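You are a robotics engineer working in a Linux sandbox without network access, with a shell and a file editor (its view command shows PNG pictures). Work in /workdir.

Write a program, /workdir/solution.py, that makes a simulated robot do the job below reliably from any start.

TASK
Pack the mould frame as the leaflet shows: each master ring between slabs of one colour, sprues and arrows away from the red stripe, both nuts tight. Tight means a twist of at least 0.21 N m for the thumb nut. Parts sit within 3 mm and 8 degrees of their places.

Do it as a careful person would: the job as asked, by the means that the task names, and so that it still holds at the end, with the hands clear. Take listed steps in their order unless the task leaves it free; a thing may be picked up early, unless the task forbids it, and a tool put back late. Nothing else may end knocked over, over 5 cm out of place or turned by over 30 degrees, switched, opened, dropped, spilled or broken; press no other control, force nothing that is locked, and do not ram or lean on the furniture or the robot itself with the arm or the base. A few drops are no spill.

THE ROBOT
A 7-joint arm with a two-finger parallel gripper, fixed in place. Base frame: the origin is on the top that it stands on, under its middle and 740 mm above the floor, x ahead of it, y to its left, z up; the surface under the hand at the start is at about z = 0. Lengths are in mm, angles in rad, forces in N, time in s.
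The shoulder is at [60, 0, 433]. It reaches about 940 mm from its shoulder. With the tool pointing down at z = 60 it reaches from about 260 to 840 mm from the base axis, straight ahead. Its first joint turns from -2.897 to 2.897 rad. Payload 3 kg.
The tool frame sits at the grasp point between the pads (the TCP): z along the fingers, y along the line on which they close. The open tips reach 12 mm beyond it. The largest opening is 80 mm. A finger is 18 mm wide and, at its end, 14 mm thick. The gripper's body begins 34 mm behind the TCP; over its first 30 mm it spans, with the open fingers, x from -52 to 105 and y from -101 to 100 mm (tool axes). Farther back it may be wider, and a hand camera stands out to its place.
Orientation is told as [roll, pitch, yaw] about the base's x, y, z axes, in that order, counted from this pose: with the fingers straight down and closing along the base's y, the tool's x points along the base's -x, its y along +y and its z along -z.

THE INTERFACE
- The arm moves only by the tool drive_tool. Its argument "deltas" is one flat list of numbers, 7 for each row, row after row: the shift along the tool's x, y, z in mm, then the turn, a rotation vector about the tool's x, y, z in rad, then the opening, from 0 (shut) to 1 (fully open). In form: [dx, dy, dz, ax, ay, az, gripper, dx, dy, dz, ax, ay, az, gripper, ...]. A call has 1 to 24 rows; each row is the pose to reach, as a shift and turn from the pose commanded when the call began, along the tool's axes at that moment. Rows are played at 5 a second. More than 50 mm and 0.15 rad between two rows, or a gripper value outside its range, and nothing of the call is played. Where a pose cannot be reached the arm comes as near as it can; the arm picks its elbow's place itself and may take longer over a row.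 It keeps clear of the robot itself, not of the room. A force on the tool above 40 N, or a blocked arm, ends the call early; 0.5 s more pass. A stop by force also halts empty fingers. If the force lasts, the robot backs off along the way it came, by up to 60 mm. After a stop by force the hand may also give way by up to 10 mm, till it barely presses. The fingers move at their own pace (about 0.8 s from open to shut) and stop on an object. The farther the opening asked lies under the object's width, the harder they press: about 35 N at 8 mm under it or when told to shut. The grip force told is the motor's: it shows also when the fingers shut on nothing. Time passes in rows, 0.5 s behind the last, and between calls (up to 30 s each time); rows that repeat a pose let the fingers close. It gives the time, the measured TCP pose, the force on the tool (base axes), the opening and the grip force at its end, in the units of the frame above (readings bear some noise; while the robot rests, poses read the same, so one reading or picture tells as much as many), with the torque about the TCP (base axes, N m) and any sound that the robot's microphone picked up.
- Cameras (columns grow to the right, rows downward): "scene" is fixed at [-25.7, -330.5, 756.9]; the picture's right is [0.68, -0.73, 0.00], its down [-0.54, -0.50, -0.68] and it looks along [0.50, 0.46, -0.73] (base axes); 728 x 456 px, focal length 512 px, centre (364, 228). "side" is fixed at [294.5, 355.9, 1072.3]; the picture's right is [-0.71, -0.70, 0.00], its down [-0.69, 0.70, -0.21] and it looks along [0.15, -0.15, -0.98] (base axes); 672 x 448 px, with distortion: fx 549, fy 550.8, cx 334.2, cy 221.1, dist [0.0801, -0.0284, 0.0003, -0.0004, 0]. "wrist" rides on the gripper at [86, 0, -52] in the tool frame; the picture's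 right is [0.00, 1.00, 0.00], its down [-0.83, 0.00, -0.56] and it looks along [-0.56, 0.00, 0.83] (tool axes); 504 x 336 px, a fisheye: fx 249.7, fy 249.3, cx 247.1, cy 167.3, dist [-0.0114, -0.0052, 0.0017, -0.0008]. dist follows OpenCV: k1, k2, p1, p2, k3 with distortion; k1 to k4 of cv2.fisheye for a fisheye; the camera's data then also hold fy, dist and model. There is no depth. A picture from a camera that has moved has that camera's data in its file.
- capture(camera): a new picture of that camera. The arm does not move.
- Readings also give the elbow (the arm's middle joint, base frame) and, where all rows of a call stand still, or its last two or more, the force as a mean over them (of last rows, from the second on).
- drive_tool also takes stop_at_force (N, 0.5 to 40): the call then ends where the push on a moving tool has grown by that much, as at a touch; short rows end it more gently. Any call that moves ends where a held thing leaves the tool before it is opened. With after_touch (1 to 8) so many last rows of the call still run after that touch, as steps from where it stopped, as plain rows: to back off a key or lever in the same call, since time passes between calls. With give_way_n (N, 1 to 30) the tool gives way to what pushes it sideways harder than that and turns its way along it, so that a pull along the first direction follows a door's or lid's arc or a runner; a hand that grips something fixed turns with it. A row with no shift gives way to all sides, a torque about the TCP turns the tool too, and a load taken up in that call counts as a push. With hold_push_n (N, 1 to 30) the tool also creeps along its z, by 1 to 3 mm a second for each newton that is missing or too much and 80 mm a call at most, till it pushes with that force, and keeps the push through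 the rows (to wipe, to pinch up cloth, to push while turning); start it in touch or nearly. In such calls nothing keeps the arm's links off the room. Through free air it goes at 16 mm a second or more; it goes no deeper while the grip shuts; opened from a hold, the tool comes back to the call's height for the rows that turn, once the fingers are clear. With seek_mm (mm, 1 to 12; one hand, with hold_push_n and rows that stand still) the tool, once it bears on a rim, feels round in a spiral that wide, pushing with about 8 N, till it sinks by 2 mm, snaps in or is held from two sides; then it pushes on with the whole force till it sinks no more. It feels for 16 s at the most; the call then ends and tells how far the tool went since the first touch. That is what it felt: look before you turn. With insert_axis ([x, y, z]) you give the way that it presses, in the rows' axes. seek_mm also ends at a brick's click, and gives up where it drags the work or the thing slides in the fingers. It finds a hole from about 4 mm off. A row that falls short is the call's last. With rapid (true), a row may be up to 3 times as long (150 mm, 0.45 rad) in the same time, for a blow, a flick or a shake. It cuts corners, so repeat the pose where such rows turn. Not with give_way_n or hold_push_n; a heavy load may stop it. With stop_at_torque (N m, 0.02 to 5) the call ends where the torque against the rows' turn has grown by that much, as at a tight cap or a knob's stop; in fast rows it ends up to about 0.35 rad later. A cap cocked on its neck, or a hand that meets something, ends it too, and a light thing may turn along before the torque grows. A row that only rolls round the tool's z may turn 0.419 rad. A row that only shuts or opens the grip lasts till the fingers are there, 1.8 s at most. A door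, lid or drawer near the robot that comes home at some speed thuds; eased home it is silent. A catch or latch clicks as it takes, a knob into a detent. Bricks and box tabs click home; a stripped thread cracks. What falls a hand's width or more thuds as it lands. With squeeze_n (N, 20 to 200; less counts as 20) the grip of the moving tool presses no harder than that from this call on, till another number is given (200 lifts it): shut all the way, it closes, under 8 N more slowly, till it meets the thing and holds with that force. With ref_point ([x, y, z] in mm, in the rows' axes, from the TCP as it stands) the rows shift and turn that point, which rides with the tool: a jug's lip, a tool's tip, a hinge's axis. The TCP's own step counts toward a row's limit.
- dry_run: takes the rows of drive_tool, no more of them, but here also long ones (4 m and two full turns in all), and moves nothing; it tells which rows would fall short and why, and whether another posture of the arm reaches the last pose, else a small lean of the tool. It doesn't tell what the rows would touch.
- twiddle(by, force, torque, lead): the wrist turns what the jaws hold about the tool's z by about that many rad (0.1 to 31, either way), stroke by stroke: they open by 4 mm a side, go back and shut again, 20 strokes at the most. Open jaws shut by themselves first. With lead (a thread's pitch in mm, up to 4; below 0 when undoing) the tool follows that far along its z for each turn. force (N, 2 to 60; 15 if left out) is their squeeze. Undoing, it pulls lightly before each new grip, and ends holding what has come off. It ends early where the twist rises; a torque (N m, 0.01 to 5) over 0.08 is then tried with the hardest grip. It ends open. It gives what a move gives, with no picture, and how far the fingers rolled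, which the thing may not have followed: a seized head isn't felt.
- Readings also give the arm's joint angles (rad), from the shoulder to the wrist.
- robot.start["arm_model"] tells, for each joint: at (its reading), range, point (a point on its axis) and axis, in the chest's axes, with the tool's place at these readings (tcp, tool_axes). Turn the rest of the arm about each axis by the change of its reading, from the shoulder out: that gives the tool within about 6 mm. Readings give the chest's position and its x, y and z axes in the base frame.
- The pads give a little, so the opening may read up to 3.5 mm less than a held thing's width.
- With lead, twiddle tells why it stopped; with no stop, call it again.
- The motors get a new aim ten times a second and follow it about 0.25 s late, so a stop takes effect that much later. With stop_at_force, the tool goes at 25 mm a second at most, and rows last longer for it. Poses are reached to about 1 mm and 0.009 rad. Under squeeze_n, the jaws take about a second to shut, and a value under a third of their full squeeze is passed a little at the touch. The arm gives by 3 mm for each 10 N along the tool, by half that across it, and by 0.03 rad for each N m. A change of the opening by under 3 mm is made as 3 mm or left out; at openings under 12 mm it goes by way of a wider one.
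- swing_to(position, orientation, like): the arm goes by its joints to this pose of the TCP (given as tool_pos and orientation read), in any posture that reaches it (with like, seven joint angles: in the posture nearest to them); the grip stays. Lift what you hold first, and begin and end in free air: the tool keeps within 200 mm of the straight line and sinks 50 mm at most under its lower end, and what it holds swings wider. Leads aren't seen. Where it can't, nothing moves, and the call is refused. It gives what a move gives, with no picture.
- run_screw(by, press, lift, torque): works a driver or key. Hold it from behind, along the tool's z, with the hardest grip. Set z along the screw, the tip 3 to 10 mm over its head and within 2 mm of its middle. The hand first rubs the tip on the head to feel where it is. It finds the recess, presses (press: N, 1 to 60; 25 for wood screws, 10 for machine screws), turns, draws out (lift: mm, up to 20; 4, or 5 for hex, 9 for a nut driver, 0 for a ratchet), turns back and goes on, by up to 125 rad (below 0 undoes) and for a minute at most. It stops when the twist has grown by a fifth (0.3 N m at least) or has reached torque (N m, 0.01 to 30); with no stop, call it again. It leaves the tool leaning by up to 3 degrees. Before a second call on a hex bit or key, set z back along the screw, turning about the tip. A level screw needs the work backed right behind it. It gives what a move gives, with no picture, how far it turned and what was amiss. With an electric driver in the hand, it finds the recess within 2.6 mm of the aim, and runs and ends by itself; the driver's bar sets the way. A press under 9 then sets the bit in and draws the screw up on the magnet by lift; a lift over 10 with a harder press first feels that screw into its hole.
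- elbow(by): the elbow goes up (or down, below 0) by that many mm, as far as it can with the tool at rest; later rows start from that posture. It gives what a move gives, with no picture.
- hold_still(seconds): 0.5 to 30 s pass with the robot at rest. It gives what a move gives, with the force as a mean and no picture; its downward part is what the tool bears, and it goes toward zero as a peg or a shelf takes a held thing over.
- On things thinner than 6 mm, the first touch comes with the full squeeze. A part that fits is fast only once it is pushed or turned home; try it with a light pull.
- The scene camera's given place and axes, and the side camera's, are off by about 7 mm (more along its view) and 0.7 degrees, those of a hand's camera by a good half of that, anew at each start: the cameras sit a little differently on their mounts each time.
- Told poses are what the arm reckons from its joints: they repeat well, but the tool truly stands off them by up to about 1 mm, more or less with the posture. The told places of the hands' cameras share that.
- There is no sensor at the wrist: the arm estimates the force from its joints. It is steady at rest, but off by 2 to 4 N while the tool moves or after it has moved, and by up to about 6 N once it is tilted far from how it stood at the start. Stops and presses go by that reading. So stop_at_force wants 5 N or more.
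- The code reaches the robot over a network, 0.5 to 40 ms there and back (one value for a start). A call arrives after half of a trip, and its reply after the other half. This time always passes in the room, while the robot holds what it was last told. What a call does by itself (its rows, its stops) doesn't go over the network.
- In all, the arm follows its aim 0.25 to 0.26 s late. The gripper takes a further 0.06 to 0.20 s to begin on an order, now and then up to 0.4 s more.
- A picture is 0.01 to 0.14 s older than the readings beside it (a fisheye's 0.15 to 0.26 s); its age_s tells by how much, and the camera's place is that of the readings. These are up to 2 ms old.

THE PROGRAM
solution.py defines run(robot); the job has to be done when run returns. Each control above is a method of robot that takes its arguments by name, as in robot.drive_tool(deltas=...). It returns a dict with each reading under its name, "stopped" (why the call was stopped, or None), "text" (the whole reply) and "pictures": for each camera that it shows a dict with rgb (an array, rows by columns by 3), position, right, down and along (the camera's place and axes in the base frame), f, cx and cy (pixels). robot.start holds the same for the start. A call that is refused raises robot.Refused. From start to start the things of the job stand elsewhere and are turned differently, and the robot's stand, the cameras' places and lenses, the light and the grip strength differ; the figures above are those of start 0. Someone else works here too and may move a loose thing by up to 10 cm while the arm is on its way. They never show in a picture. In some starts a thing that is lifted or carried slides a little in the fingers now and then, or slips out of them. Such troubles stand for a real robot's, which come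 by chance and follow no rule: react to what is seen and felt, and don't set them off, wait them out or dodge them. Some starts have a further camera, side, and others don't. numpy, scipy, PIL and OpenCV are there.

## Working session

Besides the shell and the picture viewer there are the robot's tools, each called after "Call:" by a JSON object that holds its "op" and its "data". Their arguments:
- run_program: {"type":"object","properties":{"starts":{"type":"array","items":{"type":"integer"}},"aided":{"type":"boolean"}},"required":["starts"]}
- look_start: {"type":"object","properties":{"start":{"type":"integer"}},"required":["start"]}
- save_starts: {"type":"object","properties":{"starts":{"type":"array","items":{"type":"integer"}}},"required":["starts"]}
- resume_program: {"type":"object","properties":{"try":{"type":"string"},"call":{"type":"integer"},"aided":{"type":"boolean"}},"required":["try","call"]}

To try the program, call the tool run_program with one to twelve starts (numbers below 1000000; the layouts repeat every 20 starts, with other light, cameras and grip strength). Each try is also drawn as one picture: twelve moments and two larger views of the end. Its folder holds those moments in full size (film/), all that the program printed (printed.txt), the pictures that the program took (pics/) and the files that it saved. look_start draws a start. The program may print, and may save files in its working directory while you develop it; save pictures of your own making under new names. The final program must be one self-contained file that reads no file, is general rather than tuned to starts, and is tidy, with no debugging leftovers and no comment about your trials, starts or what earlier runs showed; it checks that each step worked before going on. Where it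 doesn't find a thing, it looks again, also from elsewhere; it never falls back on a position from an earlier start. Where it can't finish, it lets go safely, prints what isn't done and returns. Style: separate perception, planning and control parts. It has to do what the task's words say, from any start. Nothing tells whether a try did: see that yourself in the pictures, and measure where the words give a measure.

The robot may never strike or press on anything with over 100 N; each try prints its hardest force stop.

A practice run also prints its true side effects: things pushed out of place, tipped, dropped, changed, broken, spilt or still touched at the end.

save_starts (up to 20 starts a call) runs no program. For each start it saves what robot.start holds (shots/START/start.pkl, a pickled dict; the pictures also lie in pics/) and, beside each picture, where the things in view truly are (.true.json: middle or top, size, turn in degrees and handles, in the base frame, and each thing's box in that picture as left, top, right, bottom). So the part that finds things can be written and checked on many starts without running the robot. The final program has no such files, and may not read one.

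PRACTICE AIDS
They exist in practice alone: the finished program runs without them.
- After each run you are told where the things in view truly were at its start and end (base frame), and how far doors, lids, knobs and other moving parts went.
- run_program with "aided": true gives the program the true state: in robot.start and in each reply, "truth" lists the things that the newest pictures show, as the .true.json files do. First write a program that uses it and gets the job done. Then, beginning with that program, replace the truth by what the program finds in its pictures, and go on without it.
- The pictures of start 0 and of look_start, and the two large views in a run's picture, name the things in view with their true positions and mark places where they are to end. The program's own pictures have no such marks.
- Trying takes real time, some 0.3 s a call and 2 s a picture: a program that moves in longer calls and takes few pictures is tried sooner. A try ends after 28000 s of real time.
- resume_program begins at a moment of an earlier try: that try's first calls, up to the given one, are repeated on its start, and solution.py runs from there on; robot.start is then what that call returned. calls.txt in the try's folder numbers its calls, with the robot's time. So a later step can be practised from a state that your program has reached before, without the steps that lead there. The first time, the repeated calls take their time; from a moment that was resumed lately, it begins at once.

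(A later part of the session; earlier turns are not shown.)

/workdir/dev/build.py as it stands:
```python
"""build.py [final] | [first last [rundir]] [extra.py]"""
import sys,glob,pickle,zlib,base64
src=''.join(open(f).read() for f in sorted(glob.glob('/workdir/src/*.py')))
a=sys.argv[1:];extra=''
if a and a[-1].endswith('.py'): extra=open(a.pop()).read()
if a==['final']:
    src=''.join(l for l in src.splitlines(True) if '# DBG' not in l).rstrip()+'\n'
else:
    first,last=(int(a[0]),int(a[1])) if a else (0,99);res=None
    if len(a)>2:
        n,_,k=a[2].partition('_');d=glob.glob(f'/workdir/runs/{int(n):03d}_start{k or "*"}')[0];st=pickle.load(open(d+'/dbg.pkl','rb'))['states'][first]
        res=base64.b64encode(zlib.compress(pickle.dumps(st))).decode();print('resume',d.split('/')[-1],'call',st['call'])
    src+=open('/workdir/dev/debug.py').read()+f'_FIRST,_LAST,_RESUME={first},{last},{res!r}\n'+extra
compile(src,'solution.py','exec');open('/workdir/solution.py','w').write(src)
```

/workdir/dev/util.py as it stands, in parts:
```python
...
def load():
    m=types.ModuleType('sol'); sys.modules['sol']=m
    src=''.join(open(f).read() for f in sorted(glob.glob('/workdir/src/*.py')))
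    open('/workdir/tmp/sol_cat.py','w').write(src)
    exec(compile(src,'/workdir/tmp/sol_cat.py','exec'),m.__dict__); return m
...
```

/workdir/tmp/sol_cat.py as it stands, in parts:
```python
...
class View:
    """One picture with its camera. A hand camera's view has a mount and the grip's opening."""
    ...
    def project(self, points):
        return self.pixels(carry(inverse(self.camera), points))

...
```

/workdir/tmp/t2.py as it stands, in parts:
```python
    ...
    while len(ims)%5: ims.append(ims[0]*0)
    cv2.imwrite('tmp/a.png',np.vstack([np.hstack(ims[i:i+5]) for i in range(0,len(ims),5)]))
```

```bash
cd /workdir && ls runs | tail -5; grep -n "" runs/042_start115/log.txt | sed -n '/== step 13/,/== step 15/p' | grep -v "stroke\|survey" | cut -c1-260 | head -40; echo; sed -n '/== step 9/,/== step 10/p' runs/042_start115/log.txt | cut -c1-220; sed -n '/== step 0/,/== step 3/p' runs/042_start115/log.txt | cut -c1-220
```

```text
040_start1206
040_start1208
040_start1210
042_start115
042_start1208
219:616 868s == step 13 press plate real 1088
220:619 872s confirm press plate [('press plate', '[-0.91 1.45 0.00|0 0 -4]', '0.80', '0.99')] #119
221:619 872s grasp 1.20 [0.0 0.0 21.0|yaw -90.0 tilt 180.0]
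222:622 876s confirm press plate [-0.00 -0.09 0.00|0 0 -0] 0.82 0.99 #120
223:625 880s shut 60.00 [-0.08 -0.11 0.27|-2 3 -3] 0.80 #121
224:628 885s inhand [-0.08 -0.02 0.11|1 -1 5] 0.81 [-0.08 -0.00 0.12|1 -1 5] 0.81 
225:628 885s align [-0.45 -0.53 -0.27|-3 5 -6] mould [-0.15 0.18 -0.15|-3 -1 0] 0.68 #122
226:641 898s sunk 0.92 (2.20 0.60 1.40)
227:647 904s placed [0.55 -0.05 0.64|1 -7 -1] 0.78 0.92 #123
228:647 904s == step 14 thumb nut real 1139
229:650 908s confirm thumb nut [('thumb nut', '[-0.30 -1.24 0.00|0 0 0]', '0.63', '0.99')] #124
230:650 908s grasp 1.55 [0.0 0.0 16.0|yaw -30.0 tilt 180.0]
231:653 912s confirm thumb nut [0.43 0.31 0.00|0 0 0] 0.71 0.91 #125
232:656 916s shut 28.90 [-0.20 0.01 0.47|1 -1 -1] 0.56 #126
233:660 928s inhand [0.25 0.34 -0.13|-0 0 0] 0.60 [0.32 0.30 -0.21|-1 -1 -0] 0.63 
234:660 928s align [0.49 0.18 0.04|2 1 -2] mould [0.51 -0.21 -0.60|-2 -2 -6] 0.52 #127
235:666 934s sunk 0.22 (2.10 -2.00 -0.70)
236:667 935s preload 2.12 (0.20 -3.00 4.90)
238:676 946s G (0.44 -0.13 -0.24) (0.30 -0.20 0.30) (0.50 -1.50 1.10) [('pre', 497.0, 153.0, 53.0, -135.0, 38.0, 69.0), ('thu', 565.0, 221.0, 58.0, 23.0, 50.0, 66.0)]
240:684 958s G (0.74 -0.23 0.21) (0.60 -0.80 0.00) (2.60 -1.10 1.00) [('pre', 497.0, 153.0, 53.0, -135.0, 38.0, 69.0), ('thu', 565.0, 221.0, 57.0, 83.0, 49.0, 65.0)]
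242:692 969s G (0.04 -0.53 -0.15) (-0.60 0.10 0.00) (1.10 -0.50 -1.70) [('pre', 497.0, 153.0, 53.0, -135.0, 38.0, 69.0), ('thu', 565.0, 221.0, 56.0, 144.0, 48.0, 64.0)]
244:700 980s G (0.44 -0.63 0.49) (0.30 -0.30 0.20) (0.70 0.00 0.40) [('pre', 497.0, 153.0, 53.0, -135.0, 38.0, 69.0), ('thu', 565.0, 221.0, 55.0, -156.0, 47.0, 63.0)]
246:708 990s G (0.54 -0.73 0.33) (0.30 -1.10 -0.20) (1.70 -0.90 -0.70) [('pre', 498.0, 153.0, 53.0, -135.0, 38.0, 69.0), ('thu', 565.0, 221.0, 54.0, -97.0, 46.0, 62.0)]
248:716 1002s G (0.84 -0.33 0.17) (0.30 -0.50 0.00) (2.50 -1.00 1.30) [('pre', 498.0, 153.0, 53.0, -135.0, 38.0, 69.0), ('thu', 565.0, 221.0, 53.0, -37.0, 45.0, 61.0)]
250:733 1020s G (0.44 -0.73 -0.09) (0.10 -0.90 -0.10) (-1.30 -2.90 -0.30) [('pre', 498.0, 153.0, 53.0, -135.0, 38.0, 69.0), ('thu', 566.0, 221.0, 52.0, 24.0, 44.0, 60.0)]
251:751 1037s torque True 0.10 (0.07 0.07 0.05 0.08 0.02 0.09 0.20 0.14 0.28 0.26 0.13 0.21 0.15 0.01 0.07 0.03 0.25 0.14)
252:754 1039s T [('pre', 497.0, 153.0, 53.0, -135.0, 38.0, 69.0), ('thu', 566.0, 221.0, 52.0, -5.0, 44.0, 60.0)]
253:755 1039s NUT [(-36.0, 51.0)] [(24.0, 44.0)] [(-5.0, 44.0)] 329.00
254:760 1044s placed [0.43 0.62 0.00|-2 0 -0] 0.80 0.91 #128
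255:760 1044s == step 15 thumb nut real 1574

437 646s == step 9 window frame real 804
440 651s confirm window frame [('window frame', '[-1.40 -0.30 0.00|0 0 7]', '0.81', '0.99')] #93
440 651s fetch [96.0 0.0 14.0|yaw 90.0 tilt 180.0] [235.8 36.2 0.0|yaw 45.5 tilt 0.0] [325.8 144.2 0.0|yaw 45.5 tilt 0.0] tools [303.1 104.6 14.0|yaw 135.5 tilt 180.0] [393.1 212.6 14.0|yaw 135.5 tilt 180.0]
443 657s confirm window frame [0.03 0.70 0.00|0 0 -4] 0.73 0.91 #94
446 661s shut 30.00 [-0.22 -0.02 0.47|-1 -0 -8] 0.79 #95
449 666s inhand [-0.05 -0.11 -0.83|2 -6 2] 0.88 [-0.06 -0.08 -0.83|2 -5 2] 0.87 
462 682s confirm window frame [('window frame', '[0.33 0.22 0.00|0 0 -2]', '0.86', '0.99')] #96
462 682s grasp 1.83 [0.0 0.0 14.0|yaw -90.0 tilt 180.0]
465 686s confirm window frame [-0.04 -0.02 0.00|0 0 -1] 0.83 0.98 #97
468 690s shut 69.90 [-0.63 0.02 0.48|-2 -2 -7] 0.96 #98
471 695s inhand [-0.01 0.18 0.16|3 -2 1] 0.95 [-0.01 0.18 0.17|3 -2 1] 0.95 
471 695s align [-0.08 -0.10 -0.26|-2 4 -4] mould [-0.13 -0.22 -0.46|-3 -2 0] 0.67 #99
492 716s sunk 0.26 (-1.10 0.50 -2.60)
498 721s placed [0.54 0.15 0.36|-0 -1 -2] 0.87 0.79 #100
498 721s == step 10 pink cover real 886
45 99s == step 0 guide pin real 125
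48 108s confirm guide pin [-1.03 0.45 0.00|0 0 0] 0.67 0.90 #10
48 108s grasp 2.18 [0.0 0.0 30.0|yaw -45.0 tilt 180.0]
51 112s confirm guide pin [0.09 0.34 0.00|0 0 0] 0.68 0.73 #11
54 116s shut 7.20 [-0.15 -0.08 -0.12|4 2 -0] 0.41 #12
57 122s inhand [0.18 0.19 -0.01|0 -1 0] 0.60 [0.19 0.19 -0.03|1 -0 0] 0.63 
57 122s align [0.27 1.03 -0.05|-3 0 1] mould [-0.09 -0.65 0.20|2 -1 -2] 0.86 #13
65 130s sunk 0.24 (-0.50 1.10 0.00)
71 136s placed [0.09 0.40 0.00|-0 -2 0] 0.93 0.81 #14
71 136s == step 1 guide pin real 164
74 140s confirm guide pin [-0.59 -0.51 0.00|0 0 0] 0.54 0.85 #15
74 140s grasp 3.20 [0.0 0.0 30.0|yaw -90.0 tilt 180.0]
77 144s confirm guide pin [0.03 1.49 0.00|0 0 0] 0.52 0.71 #16
80 148s shut 7.20 [-0.14 -0.02 -0.24|3 2 -0] 0.44 #17
81 149s !! drive_tool stopped in row 2: the held thing left the tool; the commanded pose is now the measured one
81 149s FAIL stopped in row 2: the held thing left the tool; the commanded pose is now the measured one
82 149s recover 0.00 [768.8 261.9 54.6|yaw -57.5 tilt 179.7] #18
94 162s strays [('[775.0 261.1 22.0|yaw -74.6 tilt 23.8]', '0.33', '0.42'), ('[778.9 253.8 4.5|yaw -59.1 tilt 19.4]', '0.45', '0.41'), ('[768.7 261.0 4.0|yaw 79.1 tilt 12.3]', '0.62', '0.58'), ('[767.8 261.5 4.4|yaw -114
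94 162s stray guide pin [768.3 261.1 4.0|yaw 34.7 tilt 13.0] 0.61 0.62 0.58 0.78 #19
94 162s stray guide pin [768.3 261.1 4.0|yaw 34.7 tilt 13.0] 0.61 0.62 0.58 0.78 #20
94 162s stray guide pin [768.3 261.1 4.0|yaw 34.7 tilt 13.0] 0.61 0.62 0.58 0.78 #21
94 162s survey #22
94 162s survey #23
94 162s survey #24
97 169s confirm guide pin [0.80 1.52 0.18|34 0 -149] 0.60 0.87 #25
97 169s fetch [0.0 0.0 32.2|yaw -0.0 tilt 162.0] [768.1 262.8 4.0|yaw 25.9 tilt 13.0] [681.9 192.6 0.0|yaw 25.9 tilt 0.0] tools [774.6 265.9 35.3|yaw 25.9 tilt 175.0] [681.9 192.6 32.2|yaw 25.9 tilt 162.0]
100 177s confirm guide pin [0.62 -1.49 0.14|-22 0 96] 0.62 0.76 #26
103 180s shut 7.20 [-0.00 -0.12 0.10|-2 4 -4] 0.40 #27
106 185s inhand [-0.18 -0.02 -0.02|-0 1 -0] 0.76 [-0.46 -0.01 0.05|0 2 0] 0.73 
125 210s strays [('[700.6 201.6 2.3|yaw -0.5 tilt 56.5]', '0.50', '0.44'), ('[665.1 186.5 0.3|yaw -176.6 tilt 32.7]', '0.34', '0.45'), ('[682.0 193.0 0.1|yaw 17.3 tilt 0.6]', '0.86', '0.75'), ('[681.76 192.83 -0.26|8 7 1
125 210s stray guide pin [681.9 192.7 0.0|yaw -46.8 tilt 0.0] 0.92 0.92 0.76 0.92 #28
125 210s stray guide pin [681.9 192.7 0.0|yaw -46.8 tilt 0.0] 0.92 0.92 0.76 0.92 #29
125 210s stray guide pin [681.9 192.7 0.0|yaw -46.8 tilt 0.0] 0.92 0.92 0.76 0.92 #30
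125 210s survey #31
125 210s survey #32
125 210s survey #33
128 221s confirm guide pin [0.31 -0.27 0.00|0 0 0] 0.68 0.91 #34
128 221s grasp 2.29 [0.0 0.0 30.0|yaw 60.0 tilt 180.0]
131 225s confirm guide pin [-0.09 0.19 0.00|0 0 0] 0.73 0.85 #35
134 229s shut 7.20 [-0.09 0.18 0.17|-1 4 1] 0.58 #36
137 235s inhand [0.05 -0.07 -0.02|0 0 0] 0.70 [0.07 -0.04 -0.07|0 0 0] 0.70 
137 235s align [0.15 1.00 0.17|-2 -3 -2] mould [0.65 -0.69 0.23|0 1 1] 0.85 #37
145 244s sunk 0.10 (0.30 2.00 0.90)
151 250s placed [-0.05 -0.07 -0.05|1 0 0] 0.91 0.82 #38
151 250s == step 2 window frame real 297
154 253s confirm window frame [('window frame', '[-2.57 1.36 0.00|0 0 1]', '0.88', '0.99')] #39
154 253s grasp 1.78 [0.0 0.0 14.0|yaw -90.0 tilt 180.0]
157 258s confirm window frame [0.04 -0.02 0.00|0 0 0] 0.68 0.99 #40
160 262s shut 69.50 [-0.25 0.11 -0.15|2 -2 -10] 0.93 #41
164 269s inhand [0.02 -0.03 0.29|-0 -3 0] 0.96 [0.02 -0.01 0.31|-0 -3 0] 0.95 
164 269s align [0.12 0.09 -0.49|-1 -1 -0] mould [-0.05 0.05 -0.16|0 -1 -1] 0.83 #42
180 286s caught 22.00 1.83 [0.15 -0.06 -1.82|17 -2 -1] (-1.00 3.20 3.90) (-0.51 0.26 0.17)
192 299s sunk 0.03 (1.00 -0.40 -2.30)
198 304s placed [-0.46 0.15 -0.15|5 3 -1] 0.96 0.58 #43
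198 304s == step 3 pink bed real 362
```

```bash
cd /workdir && cat runs/042_start1208/log.txt | cut -c1-420 | head -30; head -12 runs/042_start1208/replies.txt | cut -c1-420
```

```text
1 5s swing refused [227.0 461.8 290.0|yaw 0.5 tilt 180.0] (1.22 0.05 -0.00 2.42 -0.00 0.68 1.21) r(s.r, name)(**kw); _N[0] += 1; _T[0] = d.get('time', _T[0])
           ~~~~~~~~~~~~^^
Refused: it found no way there; nothing moved

1 5s swing refused [-64.0 372.3 362.0|yaw 3.3 tilt 173.4] (0.95 -0.67 0.92 2.67 0.75 0.98 1.26) r(s.r, name)(**kw); _N[0] += 1; _T[0] = d.get('time', _T[0])
           ~~~~~~~~~~~~^^
Refused: it found no way there; nothing moved

1 5s swing refused [4.8 422.5 383.8|yaw 3.2 tilt 170.4] (1.04 -0.43 0.61 2.59 0.50 0.88 1.24) r(s.r, name)(**kw); _N[0] += 1; _T[0] = d.get('time', _T[0])
           ~~~~~~~~~~~~^^
Refused: it found no way there; nothing moved

1 5s swing refused [107.2 458.7 355.6|yaw 1.6 tilt 172.4] (1.13 -0.19 0.31 2.50 0.25 0.78 1.23) r(s.r, name)(**kw); _N[0] += 1; _T[0] = d.get('time', _T[0])
           ~~~~~~~~~~~~^^
1 drive_tool {} rows 1 t 5.0 p [-84.3, 324.5, 299.9] o [0.0, 0.002, 0.0] F [1.4, 0.3, -1.2] M [0.04, -0.01, -0.06] g 80.0 0.0 q [0.853, -0.904, 1.23, 2.756, 1.002, 1.077, 1.269] | 
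2 drive_tool {} rows 15 t 7.3 p [-31.2, 348.0, 289.9] o [0.0, 0.002, 0.002] F [-0.1, -1.1, -1.6] M [-0.05, -0.1, 0.09] g 80.0 0.0 q [0.501, -1.417, 1.368, 2.707, 1.323, 1.517, 0.927] | out of reach, approached as far as the arm can: row 3 (row 3: the arm would meet the robot's body; short by 27.0 mm and 0.0 rad)
3 drive_tool {} rows 24 t 8.3 p [-31.3, 348.0, 289.9] o [0.0, 0.0, 0.0] F [-0.1, -1.1, -1.5] M [-0.04, -0.08, 0.09] g 80.0 0.0 q [0.503, -1.417, 1.368, 2.707, 1.323, 1.517, 0.929] | out of reach, approached as far as the arm can: row 1 (row 1: the arm would meet the robot's body; short by 29.0 mm and 0.0 rad)
```

```bash
cd /workdir && python3 - <<'E'
import pickle,glob,numpy as np
for d in sorted(glob.glob('shots/*'),key=lambda s:int(s.split('/')[-1])):
    s=pickle.load(open(d+'/start.pkl','rb'))
    print(d,s['tool_pos'],s['orientation'],s['joint angles'],s['elbow'])
print(s['arm_model']['range'])
E
cat > solution.py <<'E'
import numpy as np
def show(n,d): print(n,d['tool_pos'],d['orientation'],d['joint angles'],d['elbow'],d['stopped'],[l for l in d['text'].split('\n') if not l.startswith(('time','tool_pos','orient','wrist','ft_','grip','joint','elbow:','chest'))])
def run(robot):
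    show('start',dict(robot.start,stopped=None,text=''))
    for by in (100,100):
        try: show('elbow',robot.elbow(by=by))
        except robot.Refused as e: print('refused',e)
    try: show('swing',robot.swing_to(position=[227,461.8,290],orientation=[0,0,0],like=[1.22,0.05,0,2.42,0,0.68,1.21]))
    except robot.Refused as e: print('refused',e)
    try: show('swing',robot.swing_to(position=[227,461.8,290],orientation=[0,0,0]))
    except robot.Refused as e: print('refused',e)
E
```

```text
shots/0 [415.8, -188.7, 272.4] [0.0, 0.0, 0.0] [-0.485, -0.141, -0.002, 2.709, -0.002, 0.574, -0.487] [93.1, -18.1, 756.9]
shots/1 [385.4, -205.2, 327.9] [-0.002, -0.002, 0.004] [-0.529, -0.337, -0.035, 2.724, -0.019, 0.752, -0.553] [36.1, 11.0, 758.9]
shots/2 [478.7, 78.6, 325.0] [0.0, 0.0, -0.002] [0.147, -0.201, 0.04, 2.601, 0.012, 0.742, 0.178] [77.0, 6.0, 758.9]
shots/3 [149.9, -385.6, 251.8] [0.0, 0.0, 0.0] [-1.335, -0.099, -0.007, 2.738, -0.002, 0.503, -1.34] [71.0, -48.9, 756.1]
shots/4 [359.9, 323.3, 302.1] [0.0, 0.002, -0.002] [0.766, -0.108, 0.056, 2.571, 0.01, 0.681, 0.817] [90.9, 35.9, 756.0]
shots/5 [126.0, -418.3, 347.0] [0.0, 0.0, 0.002] [-1.403, -0.253, -0.012, 2.587, -0.003, 0.808, -1.414] [59.0, -0.9, 760.0]
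shots/6 [391.5, -224.0, 285.5] [0.0, 0.0, 0.0] [-0.592, -0.183, -0.002, 2.71, 0.0, 0.614, -0.593] [79.0, -12.9, 759.1]
shots/7 [123.7, -374.8, 292.2] [0.0, 0.0, 0.0] [-1.384, -0.26, -0.019, 2.768, -0.009, 0.634, -1.396] [57.8, 1.9, 759.9]
shots/8 [-69.3, 550.8, 249.7] [0.0, 0.0, 0.0] [2.246, 0.347, -0.447, 2.159, 0.237, 0.681, 1.637] [-23.0, 161.0, 705.0]
shots/9 [470.9, 117.1, 309.7] [0.0, 0.0, 0.0] [0.236, -0.166, 0.042, 2.609, 0.01, 0.696, 0.271] [88.2, 10.0, 758.0]
shots/10 [293.7, 386.3, 344.5] [0.0, 0.0, 0.0] [1.0, -0.164, 0.028, 2.501, 0.005, 0.805, 1.023] [74.0, 26.0, 758.1]
shots/11 [485.1, -6.2, 330.7] [0.0, 0.0, 0.002] [-0.007, -0.216, -0.007, 2.599, -0.002, 0.761, -0.014] [72.8, -1.1, 759.0]
shots/12 [488.5, 56.8, 254.2] [0.0, 0.0, 0.0] [0.119, -0.014, 0.012, 2.621, 0.0, 0.534, 0.131] [136.9, 9.8, 749.9]
shots/13 [537.5, -156.8, 240.5] [0.0, 0.0, 0.0] [-0.374, 0.187, 0.056, 2.391, -0.019, 0.564, -0.304] [191.8, -46.9, 727.8]
shots/14 [454.9, -241.1, 276.2] [0.0, 0.0, -0.002] [-0.545, 0.007, -0.002, 2.517, 0.0, 0.618, -0.546] [131.9, -44.1, 747.9]
shots/15 [477.2, -85.0, 298.2] [0.0, 0.0, 0.0] [0.394, -0.171, -0.611, 2.62, -0.159, 0.67, -0.086] [90.0, -39.2, 755.9]
shots/16 [147.6, -478.9, 347.5] [0.0, 0.0, 0.0] [-1.367, -0.068, -0.023, 2.384, -0.002, 0.826, -1.388] [69.8, -60.0, 754.0]
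shots/17 [518.7, 0.4, 305.3] [0.0, 0.0, 0.0] [0.229, -0.07, -0.229, 2.513, -0.024, 0.696, 0.019] [121.0, -5.2, 753.8]
shots/18 [244.6, 359.2, 343.5] [0.0, 0.0, 0.0] [1.07, -0.307, 0.028, 2.649, 0.012, 0.798, 1.087] [49.8, -13.9, 758.9]
shots/19 [464.1, 143.0, 275.9] [0.0, 0.0, 0.0] [0.284, -0.08, 0.058, 2.627, 0.007, 0.595, 0.333] [113.0, 19.9, 755.0]
shots/115 [303.1, 379.5, 263.4] [0.002, 0.0, -0.002] [0.998, 0.009, 0.002, 2.56, 0.0, 0.571, 1.002] [106.0, 71.9, 747.8]
shots/1208 [-84.3, 324.8, 271.9] [0.0, 0.0, 0.0] [0.801, -0.86, 1.335, 2.765, 1.07, 1.0, 1.241] [-155.9, -107.0, 653.9]
[[-2.86234, 2.86234], [-1.72788, 1.72788], [-2.86234, 2.86234], [0.10472, 3.03687], [-2.86234, 2.86234], [-0.57596, 3.12414], [-3.64774, 2.07694]]
```

Call:
{"op": "run_program", "data": {"starts": [1208], "aided": true}}

```text
start 1208: the program ran to its end; ended at 2 s after 4 calls; force stops 0; side effects: none; picture: runs/043_start1208/film.png
truly, at the start (base frame, mm): guide pin middle [358.0, 749.0, 23.0], turned 88.0 degrees; guide pin middle [355.0, 689.0, 23.0], turned 88.0 degrees; window frame middle [54.0, 315.0, 6.0], turned -90.0 degrees; window frame middle [275.0, 192.0, 6.0], turned -80.0 degrees; pink rubber bed middle [91.0, 626.0, 6.0], turned -60.0 degrees; pink rubber cover middle [279.0, 706.0, 6.0], turned -96.0 degrees; master ring middle [75.0, 506.0, 5.0], turned 146.0 degrees; orange rubber bed middle [121.0, 714.0, 6.0], turned -93.0 degrees; orange rubber cover middle [274.0, 787.0, 6.0], turned -124.0 degrees; master ring middle [155.0, 468.0, 5.0], turned -171.0 degrees; blue rubber bed middle [120.0, 813.0, 6.0], turned -105.0 degrees; blue rubber cover middle [265.0, 628.0, 6.0], turned -87.0 degrees; master ring middle [128.0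, 364.0, 5.0], turned -176.0 degrees; press plate middle [364.0, 442.0, 14.0], turned -87.0 degrees; thumb nut middle [371.0, 294.0, 8.0], turned 89.0 degrees; thumb nut middle [388.0, 240.0, 8.0], turned 77.0 degrees
truly, at the end (base frame, mm): guide pin middle [358.0, 749.0, 23.0], turned 88.0 degrees; guide pin middle [355.0, 689.0, 23.0], turned 88.0 degrees; window frame middle [54.0, 315.0, 6.0], turned -90.0 degrees; window frame middle [275.0, 192.0, 6.0], turned -80.0 degrees; pink rubber bed middle [91.0, 626.0, 6.0], turned -60.0 degrees; pink rubber cover middle [279.0, 706.0, 6.0], turned -96.0 degrees; master ring middle [75.0, 506.0, 5.0], turned 146.0 degrees; orange rubber bed middle [121.0, 714.0, 6.0], turned -93.0 degrees; orange rubber cover middle [274.0, 787.0, 6.0], turned -124.0 degrees; master ring middle [155.0, 468.0, 5.0], turned -171.0 degrees; blue rubber bed middle [120.0, 813.0, 6.0], turned -105.0 degrees; blue rubber cover middle [265.0, 628.0, 6.0], turned -87.0 degrees; master ring middle [128.0, 364.0, 5.0], turned -176.0 degrees; press plate middle [364.0, 442.0, 14.0], turned -87.0 degrees; thumb nut middle [371.0, 294.0, 8.0], turned 89.0 degrees; thumb nut middle [388.0, 240.0, 8.0], turned 77.0 degrees
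start [-84.3, 324.8, 271.9] [0.0, 0.0, 0.0] [0.801, -0.86, 1.335, 2.765, 1.07, 1.0, 1.241] [-155.9, -107.0, 653.9] None ['']
elbow [-84.1, 324.9, 271.9] [0.0, 0.0, 0.0] [0.801, -0.86, 1.335, 2.765, 1.07, 0.998, 1.241] [-155.9, -107.0, 653.9] None ['out of reach, approached as far as the arm can: row 1']
elbow [-84.1, 324.9, 271.9] [0.0, 0.0, 0.0] [0.801, -0.86, 1.335, 2.765, 1.07, 0.998, 1.241] [-155.9, -107.0, 653.9] None ['out of reach, approached as far as the arm can: row 1']
refused it found no way there; nothing moved
refused it found no way there; nothing moved
```

View /workdir/runs/043_start1208/film.png

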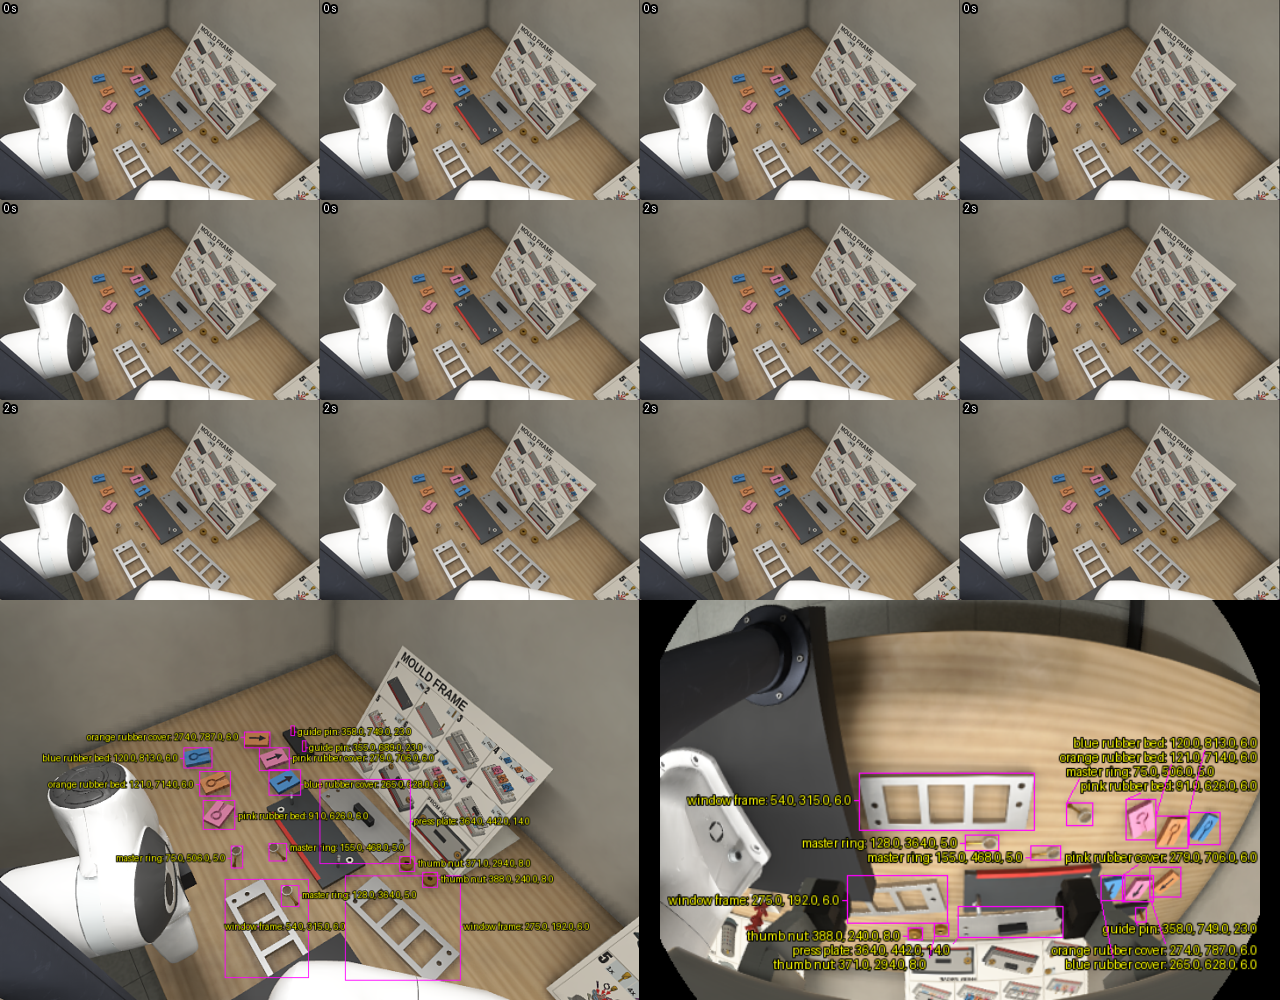

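```bash
cd /workdir && cat tmp/dbg1.py; sed -n '1,110p' src/20_perception.py; python3 - <<'E'
import pickle
for k in (8,1208,0,3,4,10,18):
    s=pickle.load(open(f'shots/{k}/start.pkl','rb'))
    print(k,{n:p['position'] for n,p in s['pictures'].items()})
print([k for k in s])
E
```

```text
import sys;sys.path.insert(0,'dev')
from util import *
s=loaddbg()
class R: pass
def job(run,k):
    r=R();r.start=pickle.load(open('shots/%d/start.pkl'%(int(run.split('_')[1])%20),'rb'));j=s.Job(r)
    s._restore(j,pickle.load(open(rundir(run)+'/dbg.pkl','rb'))['states'][k]);return j
if __name__=='__main__':
    j=job('21_0',9);f=j.on_bench(s.FRAME)[0];print(f.pose[:3,3]);
    for y in (0,1,2): print(j.planner.viewpoint(f.pose[:3,3],90,j.obstacles(),y) is None)
    for run,k,m in (('21_5',7,s.RING),('21_9',11,s.COVERS[1])):
        j=job(run,k);seat=j.mould.pose@s.packing_steps()[k].seat
        for t in j.on_bench(m):
            O=j.obstacles(t);print(s._fmt(t.pose))
            G=s.fetching_grasps(m);G=sorted(G,key=lambda g:-j.reach.slack(t.pose@g.tool))[:10]
            for g in G: print('  ',s._fmt(g.tool),'slack %.1f %.1f clear %.1f'%(j.reach.slack(t.pose@g.tool),j.reach.slack(s.raised(t.pose@g.tool,40)),s.clearance(t.pose@g.tool,g.opening,O)),'place %.1f %.1f'%(j.reach.slack(s.raised(seat@g.tool,10)),s.clearance(s.raised(seat@g.tool,10),g.width+6,O)))
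# ======================================================================================
# Perception
# ======================================================================================

# Tints as (log R/G, log B/G) counted from the bench's wood.
TINTS = {"wood": (0, 0), "grey": (-0.16, 0.24), "pink": (0.32, 0.47), "orange": (0.2, -0.11),
         "blue": (-0.54, 0.51), "brass": (0.08, -0.4), "red": (0.65, 0.2)}


class Mount:
    """Where the hand camera sits on the tool, and how far off the told place it truly is."""

    def __init__(self):
        self.pairs = []
        self.correction = np.eye(4)
        self.on_tool, self.bias = np.eye(4), np.zeros(3)

    def note(self, tool, camera):
        """Takes a told tool pose and camera pose; they differ by the mount and a steady bias."""
        self.pairs.append((tool, camera))
        rows = [np.c_[t[:3, :3], np.eye(3)] for t, _ in self.pairs] + [np.c_[np.zeros((3, 3)), np.diag([0.1, 0.1, 9])]]
        gaps = [c[:3, 3] - t[:3, 3] for t, c in self.pairs] + [np.zeros(3)]
        found = np.linalg.lstsq(np.vstack(rows), np.hstack(gaps), rcond=None)[0]
        axes = Rotation.from_matrix([t[:3, :3].T @ c[:3, :3] for t, c in self.pairs]).mean()
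        self.on_tool, self.bias = rigid(axes.as_matrix(), found[:3]), found[3:]


class View:
    """One picture with its camera. A hand camera's view has a mount and the grip's opening."""

    def __init__(self, picture, mount=None, opening=80.0):
        self.lens, self.mount, self.opening = picture, mount, opening
        axes = Rotation.from_matrix(np.array([picture[k] for k in ("right", "down", "along")]).T)
        self.told = rigid(axes.as_matrix(), picture["position"])
        self.image = cv2.GaussianBlur(np.asarray(picture["rgb"], np.float32), (0, 0), 0.7)
        self.heeded = np.pad(np.ones(np.subtract(self.image.shape[:2], 8), np.float32), 4)
        self._colours = self._slopes = None

    def without(self, pixels, radius):
        """The same view, but blind round these pixels."""
        view = copy.copy(self)
        view.heeded = self.heeded.copy()
        for pixel in np.int32(pixels.round()).tolist():
            cv2.circle(view.heeded, pixel, radius, 0, -1)
        return view

    @property
    def tool(self):
        return pose(*-self.mount.bias) @ self.told @ inverse(self.mount.on_tool)

    @property
    def camera(self):
        return pose(*-self.mount.bias) @ self.told @ self.mount.correction if self.mount else self.told

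    def pixels(self, local):
        """Pixels of points given in the camera's frame."""
        lens = self.lens
        x, y, z = local[..., 0], local[..., 1], np.maximum(local[..., 2], 1e-3)
        k = lens.get("dist", np.zeros(5))
        if lens.get("model") == "fisheye":
            r = np.hypot(x, y) + 1e-9
            a = np.arctan2(r, z)
            scale = a * np.polyval([*k[3::-1], 1], a * a) / r
            x, y = x * scale, y * scale
        else:
            x, y = np.clip(x / z, -9, 9), np.clip(y / z, -9, 9)
            rr = np.minimum(x * x + y * y, 1.5)
            scale = np.polyval([k[4], k[1], k[0], 1], rr)
            x, y = (x * scale + 2 * k[2] * x * y + k[3] * (rr + 2 * x * x),
                    y * scale + 2 * k[3] * x * y + k[2] * (rr + 2 * y * y))
        return np.stack([lens["f"] * x + lens["cx"], lens.get("fy", lens["f"]) * y + lens["cy"]], axis=-1)

    def project(self, points):
        return self.pixels(carry(inverse(self.camera), points))

    def shows(self, points):
        """Which points lie in the picture and not behind the hand."""
        u, v = np.moveaxis(self.project(points).round().astype(int), -1, 0)
        seen = self.heeded[v.clip(0, self.heeded.shape[0] - 1), u.clip(0, self.heeded.shape[1] - 1)] > 0
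        if self.mount:
            seen &= np.hypot(u - self.lens["cx"], v - self.lens["cy"]) < 1.07 * self.lens["f"]
            to_tool = inverse(self.tool)
            eye = (to_tool @ self.camera)[:3, 3]
            rays = carry(to_tool, points) - eye + 1e-9
            for low, high in finger_boxes(self.opening - 1) + [((-30, -101, -90), (24, 101, -35))]:
                a, b = (low - eye) / rays, (high - eye) / rays
                enter, leave = np.minimum(a, b).max(axis=-1), np.maximum(a, b).min(axis=-1)
                seen &= ~((enter < leave) & (enter < 1) & (leave > 0))
        return seen

    @property
    def colours(self):
        """For each colour's name, how surely each pixel has it."""
        if self._colours is None:
            level = np.log(self.image + 4)
            tint = np.dstack([level[..., 0] - level[..., 1], level[..., 2] - level[..., 1]])
            wood, sample = np.array([0.18, -0.27]), tint[::4, ::4].reshape(-1, 2)
            for width in (0.16, 0.1, 0.07, 0.05):
                near = sample[np.linalg.norm(sample - wood, axis=1) < width]
                wood = np.median(near, axis=0) if len(near) > 200 else wood
            misfit = np.array([np.linalg.norm(tint - wood - t, axis=-1) for t in TINTS.values()], np.float32)
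            weight = np.exp((misfit.min(axis=0) - misfit) / 0.04)
            self._colours = dict(zip(TINTS, weight / weight.sum(axis=0)))
        return self._colours

    @property
    def slopes(self):
        """The colour gradient's products xx, xy and yy."""
        if self._slopes is None:
            gx, gy = (cv2.Sobel(self.image, cv2.CV_32F, *way, scale=1 / 8) for way in ((1, 0), (0, 1)))
8 {'scene': array([486.8, -83.5, 816.6]), 'wrist': array([-154.4,  551.5,  302.3]), 'side': array([  -2.4,  615.2, 1053.2])}
1208 {'scene': array([-51.6, -28.7, 908.8]), 'wrist': array([-171.5,  325.7,  324.4]), 'side': array([-218.1,  835.6,  908.6])}
0 {'scene': array([ -25.7, -330.5,  756.9]), 'wrist': array([ 330. , -187.1,  325.1]), 'side': array([ 294.5,  355.9, 1072.3])}
3 {'scene': array([ 317.7,   56.6, 1053.2]), 'wrist': array([  62.1, -385.9,  304.3]), 'side': array([ 779.3, -408.6, 1370.7])}
4 {'scene': array([ 204.8, -338. ,  882.3]), 'wrist': array([272.5, 322.9, 354.7]), 'side': array([ 507.5,  489. , 1026.9])}
10 {'scene': array([402.5, 646.7, 707.4]), 'wrist': array([208.2, 385. , 397.1]), 'side': array([-379.1, -907.7, 1135.7])}
18 {'scene': array([ 121.2, -371.5,  768.9]), 'wrist': array([159.5, 358.3, 396. ]), 'side': array([ 335. ,  632.9, 1363.8])}
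['stopped', 'text', 'time', 'tool_pos', 'orientation', 'wrist_force', 'ft_torque', 'grip_width', 'grip_force', 'joint angles', 'elbow', 'chest position', 'chest axes', 'pictures', 'arm_model']
```

```bash
cd /workdir && python3 dev/build.py 0 0 >/dev/null; cat > tmp/x.py <<'E'
from dbg1 import *
import cv2
ims=[]
for k in (1208,8):
    st=pickle.load(open(f'shots/{k}/start.pkl','rb'))
    v=s.View(st['pictures']['wrist'])
    im=cv2.resize(np.ascontiguousarray(st['pictures']['wrist']['rgb'][...,::-1]),None,fx=1.4,fy=1.4)
    for x in range(-200,101,50):
        for y in range(-100,251,50):
            p=v.project([x,y,100])*1.4
            cv2.circle(im,tuple(np.int32(p)),2,(0,255,0),-1)
            if x%100==0 and y%100==0: cv2.putText(im,f'{x},{y}',tuple(np.int32(p)),0,0.35,(0,255,255))
    sd=cv2.resize(np.ascontiguousarray(st['pictures']['side']['rgb'][...,::-1]),im.shape[1::-1])
    ims.append(np.hstack([im,sd]))
cv2.imwrite('tmp/a.png',np.vstack(ims))
E
python3 tmp/x.py
```

```text
(no output)
```

View /workdir/tmp/a.png

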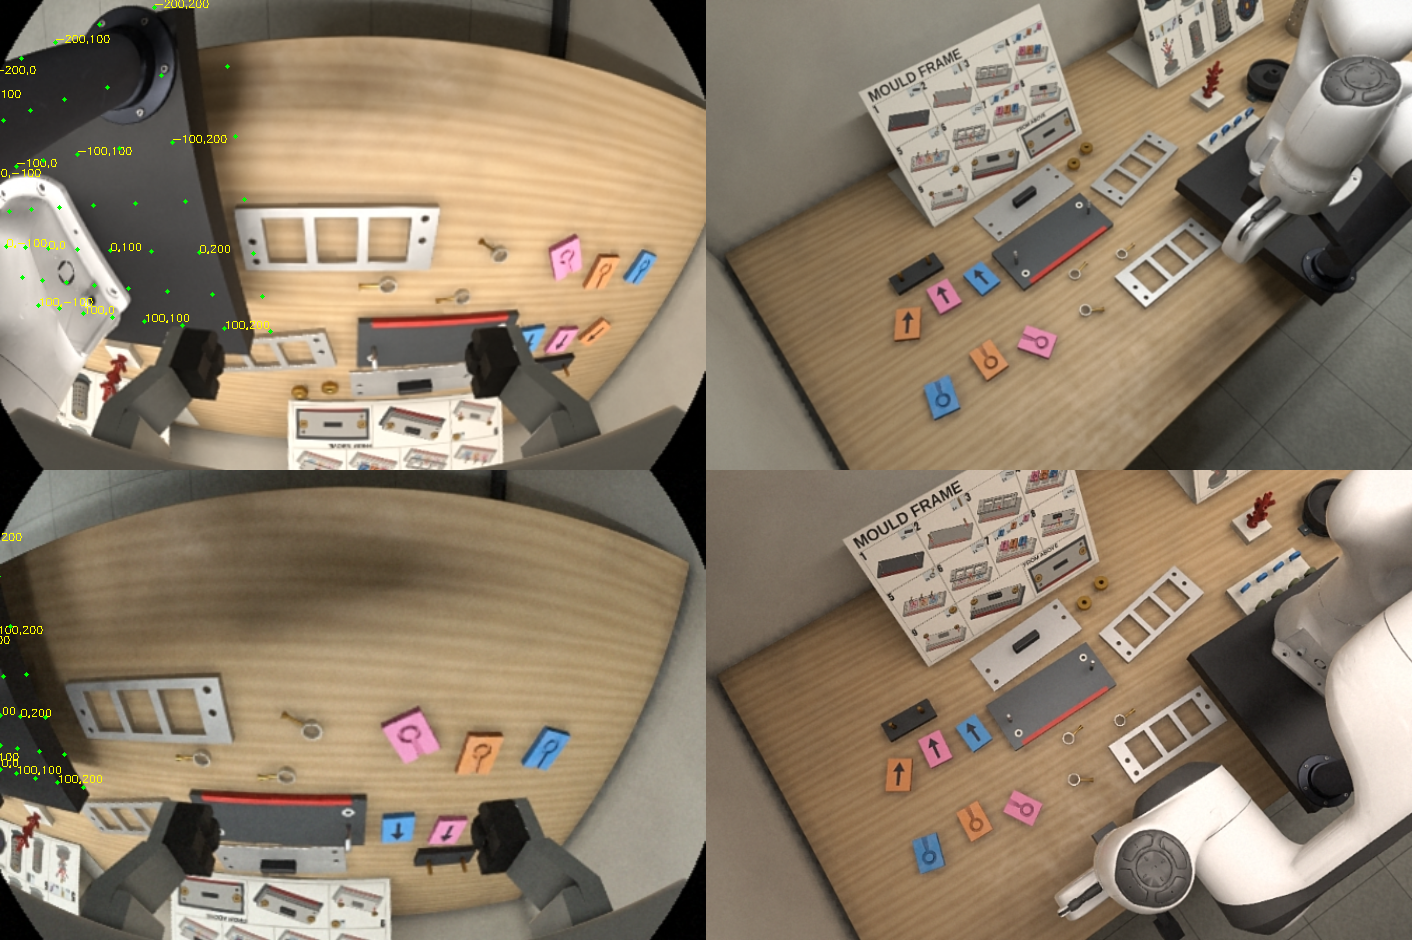

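```bash
cd /workdir && cat > solution.py <<'E'
import numpy as np
def show(n,d): print(n,d.get('tool_pos'),d.get('joint angles'),d.get('elbow'),d['stopped'],[l for l in d['text'].split('\n') if not l.startswith(('time','tool_pos','orient','wrist','ft_','grip','joint','elbow:','chest'))])
def rows(v,n): return np.ravel([[-v[0]*(k+1)/n,v[1]*(k+1)/n,-v[2]*(k+1)/n,0,0,0,1] for k in range(n)]).tolist()
def run(robot):
    for v in ((0,200,0),(-80,180,0),(100,170,0),(0,0,200),(0,0,-100),(0,140,140),(140,0,140),(100,0,0)):
        d=robot.dry_run(deltas=rows(v,8));print(v,d['text'][:250])
    for k in range(4):
        show('move',robot.drive_tool(deltas=rows((0,50,0),3)))
        try: show('swing',robot.swing_to(position=[227,461.8,290],orientation=[0,0,0],like=[1.22,0.05,0,2.42,0,0.68,1.21]));break
        except robot.Refused as e: print('refused',e)
        show('elbow',robot.elbow(by=100))
        try: show('swing',robot.swing_to(position=[227,461.8,290],orientation=[0,0,0],like=[1.22,0.05,0,2.42,0,0.68,1.21]));break
        except robot.Refused as e: print('refused',e)
E
```

```text
(no output)
```

Call:
{"op": "run_program", "data": {"starts": [1208], "aided": true}}

```text
start 1208: the program ran to its end; ended at 9 s after 24 calls; force stops 0; side effects: none; picture: runs/044_start1208/film.png
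truly, at the start (base frame, mm): guide pin middle [358.0, 749.0, 23.0], turned 88.0 degrees; guide pin middle [355.0, 689.0, 23.0], turned 88.0 degrees; window frame middle [54.0, 315.0, 6.0], turned -90.0 degrees; window frame middle [275.0, 192.0, 6.0], turned -80.0 degrees; pink rubber bed middle [91.0, 626.0, 6.0], turned -60.0 degrees; pink rubber cover middle [279.0, 706.0, 6.0], turned -96.0 degrees; master ring middle [75.0, 506.0, 5.0], turned 146.0 degrees; orange rubber bed middle [121.0, 714.0, 6.0], turned -93.0 degrees; orange rubber cover middle [274.0, 787.0, 6.0], turned -124.0 degrees; master ring middle [155.0, 468.0, 5.0], turned -171.0 degrees; blue rubber bed middle [120.0, 813.0, 6.0], turned -105.0 degrees; blue rubber cover middle [265.0, 628.0, 6.0], turned -87.0 degrees; master ring middle [128.0, 364.0, 5.0], turned -176.0 degrees; press plate middle [364.0, 442.0, 14.0], turned -87.0 degrees; thumb nut middle [371.0, 294.0, 8.0], turned 89.0 degrees; thumb nut middle [388.0, 240.0, 8.0], turned 77.0 degrees
truly, at the end (base frame, mm): guide pin middle [358.0, 749.0, 23.0], turned 88.0 degrees; guide pin middle [355.0, 689.0, 23.0], turned 88.0 degrees; window frame middle [54.0, 315.0, 6.0], turned -90.0 degrees; window frame middle [275.0, 192.0, 6.0], turned -80.0 degrees; pink rubber bed middle [91.0, 626.0, 6.0], turned -60.0 degrees; pink rubber cover middle [279.0, 706.0, 6.0], turned -96.0 degrees; master ring middle [75.0, 506.0, 5.0], turned 146.0 degrees; orange rubber bed middle [121.0, 714.0, 6.0], turned -93.0 degrees; orange rubber cover middle [274.0, 787.0, 6.0], turned -124.0 degrees; master ring middle [155.0, 468.0, 5.0], turned -171.0 degrees; blue rubber bed middle [120.0, 813.0, 6.0], turned -105.0 degrees;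 blue rubber cover middle [265.0, 628.0, 6.0], turned -87.0 degrees; master ring middle [128.0, 364.0, 5.0], turned -176.0 degrees; press plate middle [364.0, 442.0, 14.0], turned -87.0 degrees; thumb nut middle [371.0, 294.0, 8.0], turned 89.0 degrees; thumb nut middle [388.0, 240.0, 8.0], turned 77.0 degrees
(0, 200, 0) every row is in reach
(-80, 180, 0) every row is in reach
(100, 170, 0) would fall short: row 3, 4, 5, 6, 7, 8 (row 3: the arm would meet the robot's body; short by 11.0 mm and 0.0 rad; another posture of the arm reaches the last pose)
(0, 0, 200) every row is in reach
(0, 0, -100) every row is in reach
(0, 140, 140) every row is in reach
(140, 0, 140) would fall short: row 4, 5, 6, 7, 8 (row 4: the arm would meet the robot's body; short by 12.0 mm and 0.0 rad; another posture of the arm reaches the last pose)
(100, 0, 0) would fall short: row 6, 7, 8 (row 6: the arm would meet the robot's body; short by 6.0 mm and 0.0 rad; another posture of the arm reaches the last pose)
move [-84.0, 374.7, 271.9] [0.527, -1.117, 1.464, 2.601, 1.239, 1.239, 1.1] [-224.1, -69.8, 579.0] None []
refused it found no way there; nothing moved
elbow [-83.9, 375.0, 271.7] [0.527, -1.115, 1.466, 2.602, 1.241, 1.237, 1.098] [-223.1, -70.1, 580.0] None ['out of reach, approached as far as the arm can: row 1']
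refused it found no way there; nothing moved
move [-84.2, 424.5, 271.7] [0.33, -1.325, 1.497, 2.442, 1.354, 1.431, 1.035] [-255.0, -21.2, 516.0] None []
refused it found no way there; nothing moved
elbow [-84.2, 424.6, 271.7] [0.33, -1.325, 1.497, 2.443, 1.356, 1.428, 1.033] [-255.0, -21.2, 516.0] None ['out of reach, approached as far as the arm can: row 1']
refused it found no way there; nothing moved
move [-84.0, 474.9, 271.9] [0.169, -1.347, 1.527, 2.286, 1.372, 1.459, 1.031] [-256.9, 29.1, 506.9] None []
refused it found no way there; nothing moved
elbow [-84.2, 474.9, 272.0] [0.175, -1.243, 1.557, 2.292, 1.312, 1.367, 1.049] [-247.9, 29.1, 536.1] None ['out of reach, approached as far as the arm can: row 1']
refused it found no way there; nothing moved
move [-84.2, 524.7, 271.8] [0.019, -1.232, 1.606, 2.128, 1.297, 1.368, 1.068] [-241.1, 77.0, 534.9] None []
refused it found no way there; nothing moved
elbow [-84.1, 524.5, 272.0] [0.021, -1.232, 1.606, 2.131, 1.299, 1.365, 1.066] [-240.9, 76.1, 535.1] None ['out of reach, approached as far as the arm can: row 1']
refused it found no way there; nothing moved
```

Call:
{"op": "save_starts", "data": {"starts": [68,88,128,148,168,188,208,228,248,268,288,308,328,348,368,388,408,428,448,468]}}

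```text
shots/68: start.pkl, pics/000_scene.true.json, pics/000_wrist.true.json, pics/000_side.true.json
shots/88: start.pkl, pics/000_scene.true.json, pics/000_wrist.true.json, pics/000_side.true.json
shots/128: start.pkl, pics/000_scene.true.json, pics/000_wrist.true.json, pics/000_side.true.json
shots/148: start.pkl, pics/000_scene.true.json, pics/000_wrist.true.json, pics/000_side.true.json
shots/168: start.pkl, pics/000_scene.true.json, pics/000_wrist.true.json, pics/000_side.true.json
shots/188: start.pkl, pics/000_scene.true.json, pics/000_wrist.true.json, pics/000_side.true.json
shots/208: start.pkl, pics/000_scene.true.json, pics/000_wrist.true.json, pics/000_side.true.json
shots/228: start.pkl, pics/000_scene.true.json, pics/000_wrist.true.json, pics/000_side.true.json
shots/248: start.pkl, pics/000_scene.true.json, pics/000_wrist.true.json, pics/000_side.true.json
shots/268: start.pkl, pics/000_scene.true.json, pics/000_wrist.true.json, pics/000_side.true.json
shots/288: start.pkl, pics/000_scene.true.json, pics/000_wrist.true.json, pics/000_side.true.json
shots/308: start.pkl, pics/000_scene.true.json, pics/000_wrist.true.json, pics/000_side.true.json
shots/328: start.pkl, pics/000_scene.true.json, pics/000_wrist.true.json, pics/000_side.true.json
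shots/348: start.pkl, pics/000_scene.true.json, pics/000_wrist.true.json, pics/000_side.true.json
shots/368: start.pkl, pics/000_scene.true.json, pics/000_wrist.true.json, pics/000_side.true.json
shots/388: start.pkl, pics/000_scene.true.json, pics/000_wrist.true.json, pics/000_side.true.json
shots/408: start.pkl, pics/000_scene.true.json, pics/000_wrist.true.json, pics/000_side.true.json
shots/428: start.pkl, pics/000_scene.true.json, pics/000_wrist.true.json, pics/000_side.true.json
shots/448: start.pkl, pics/000_scene.true.json, pics/000_wrist.true.json, pics/000_side.true.json
shots/468: start.pkl, pics/000_scene.true.json, pics/000_wrist.true.json, pics/000_side.true.json
```

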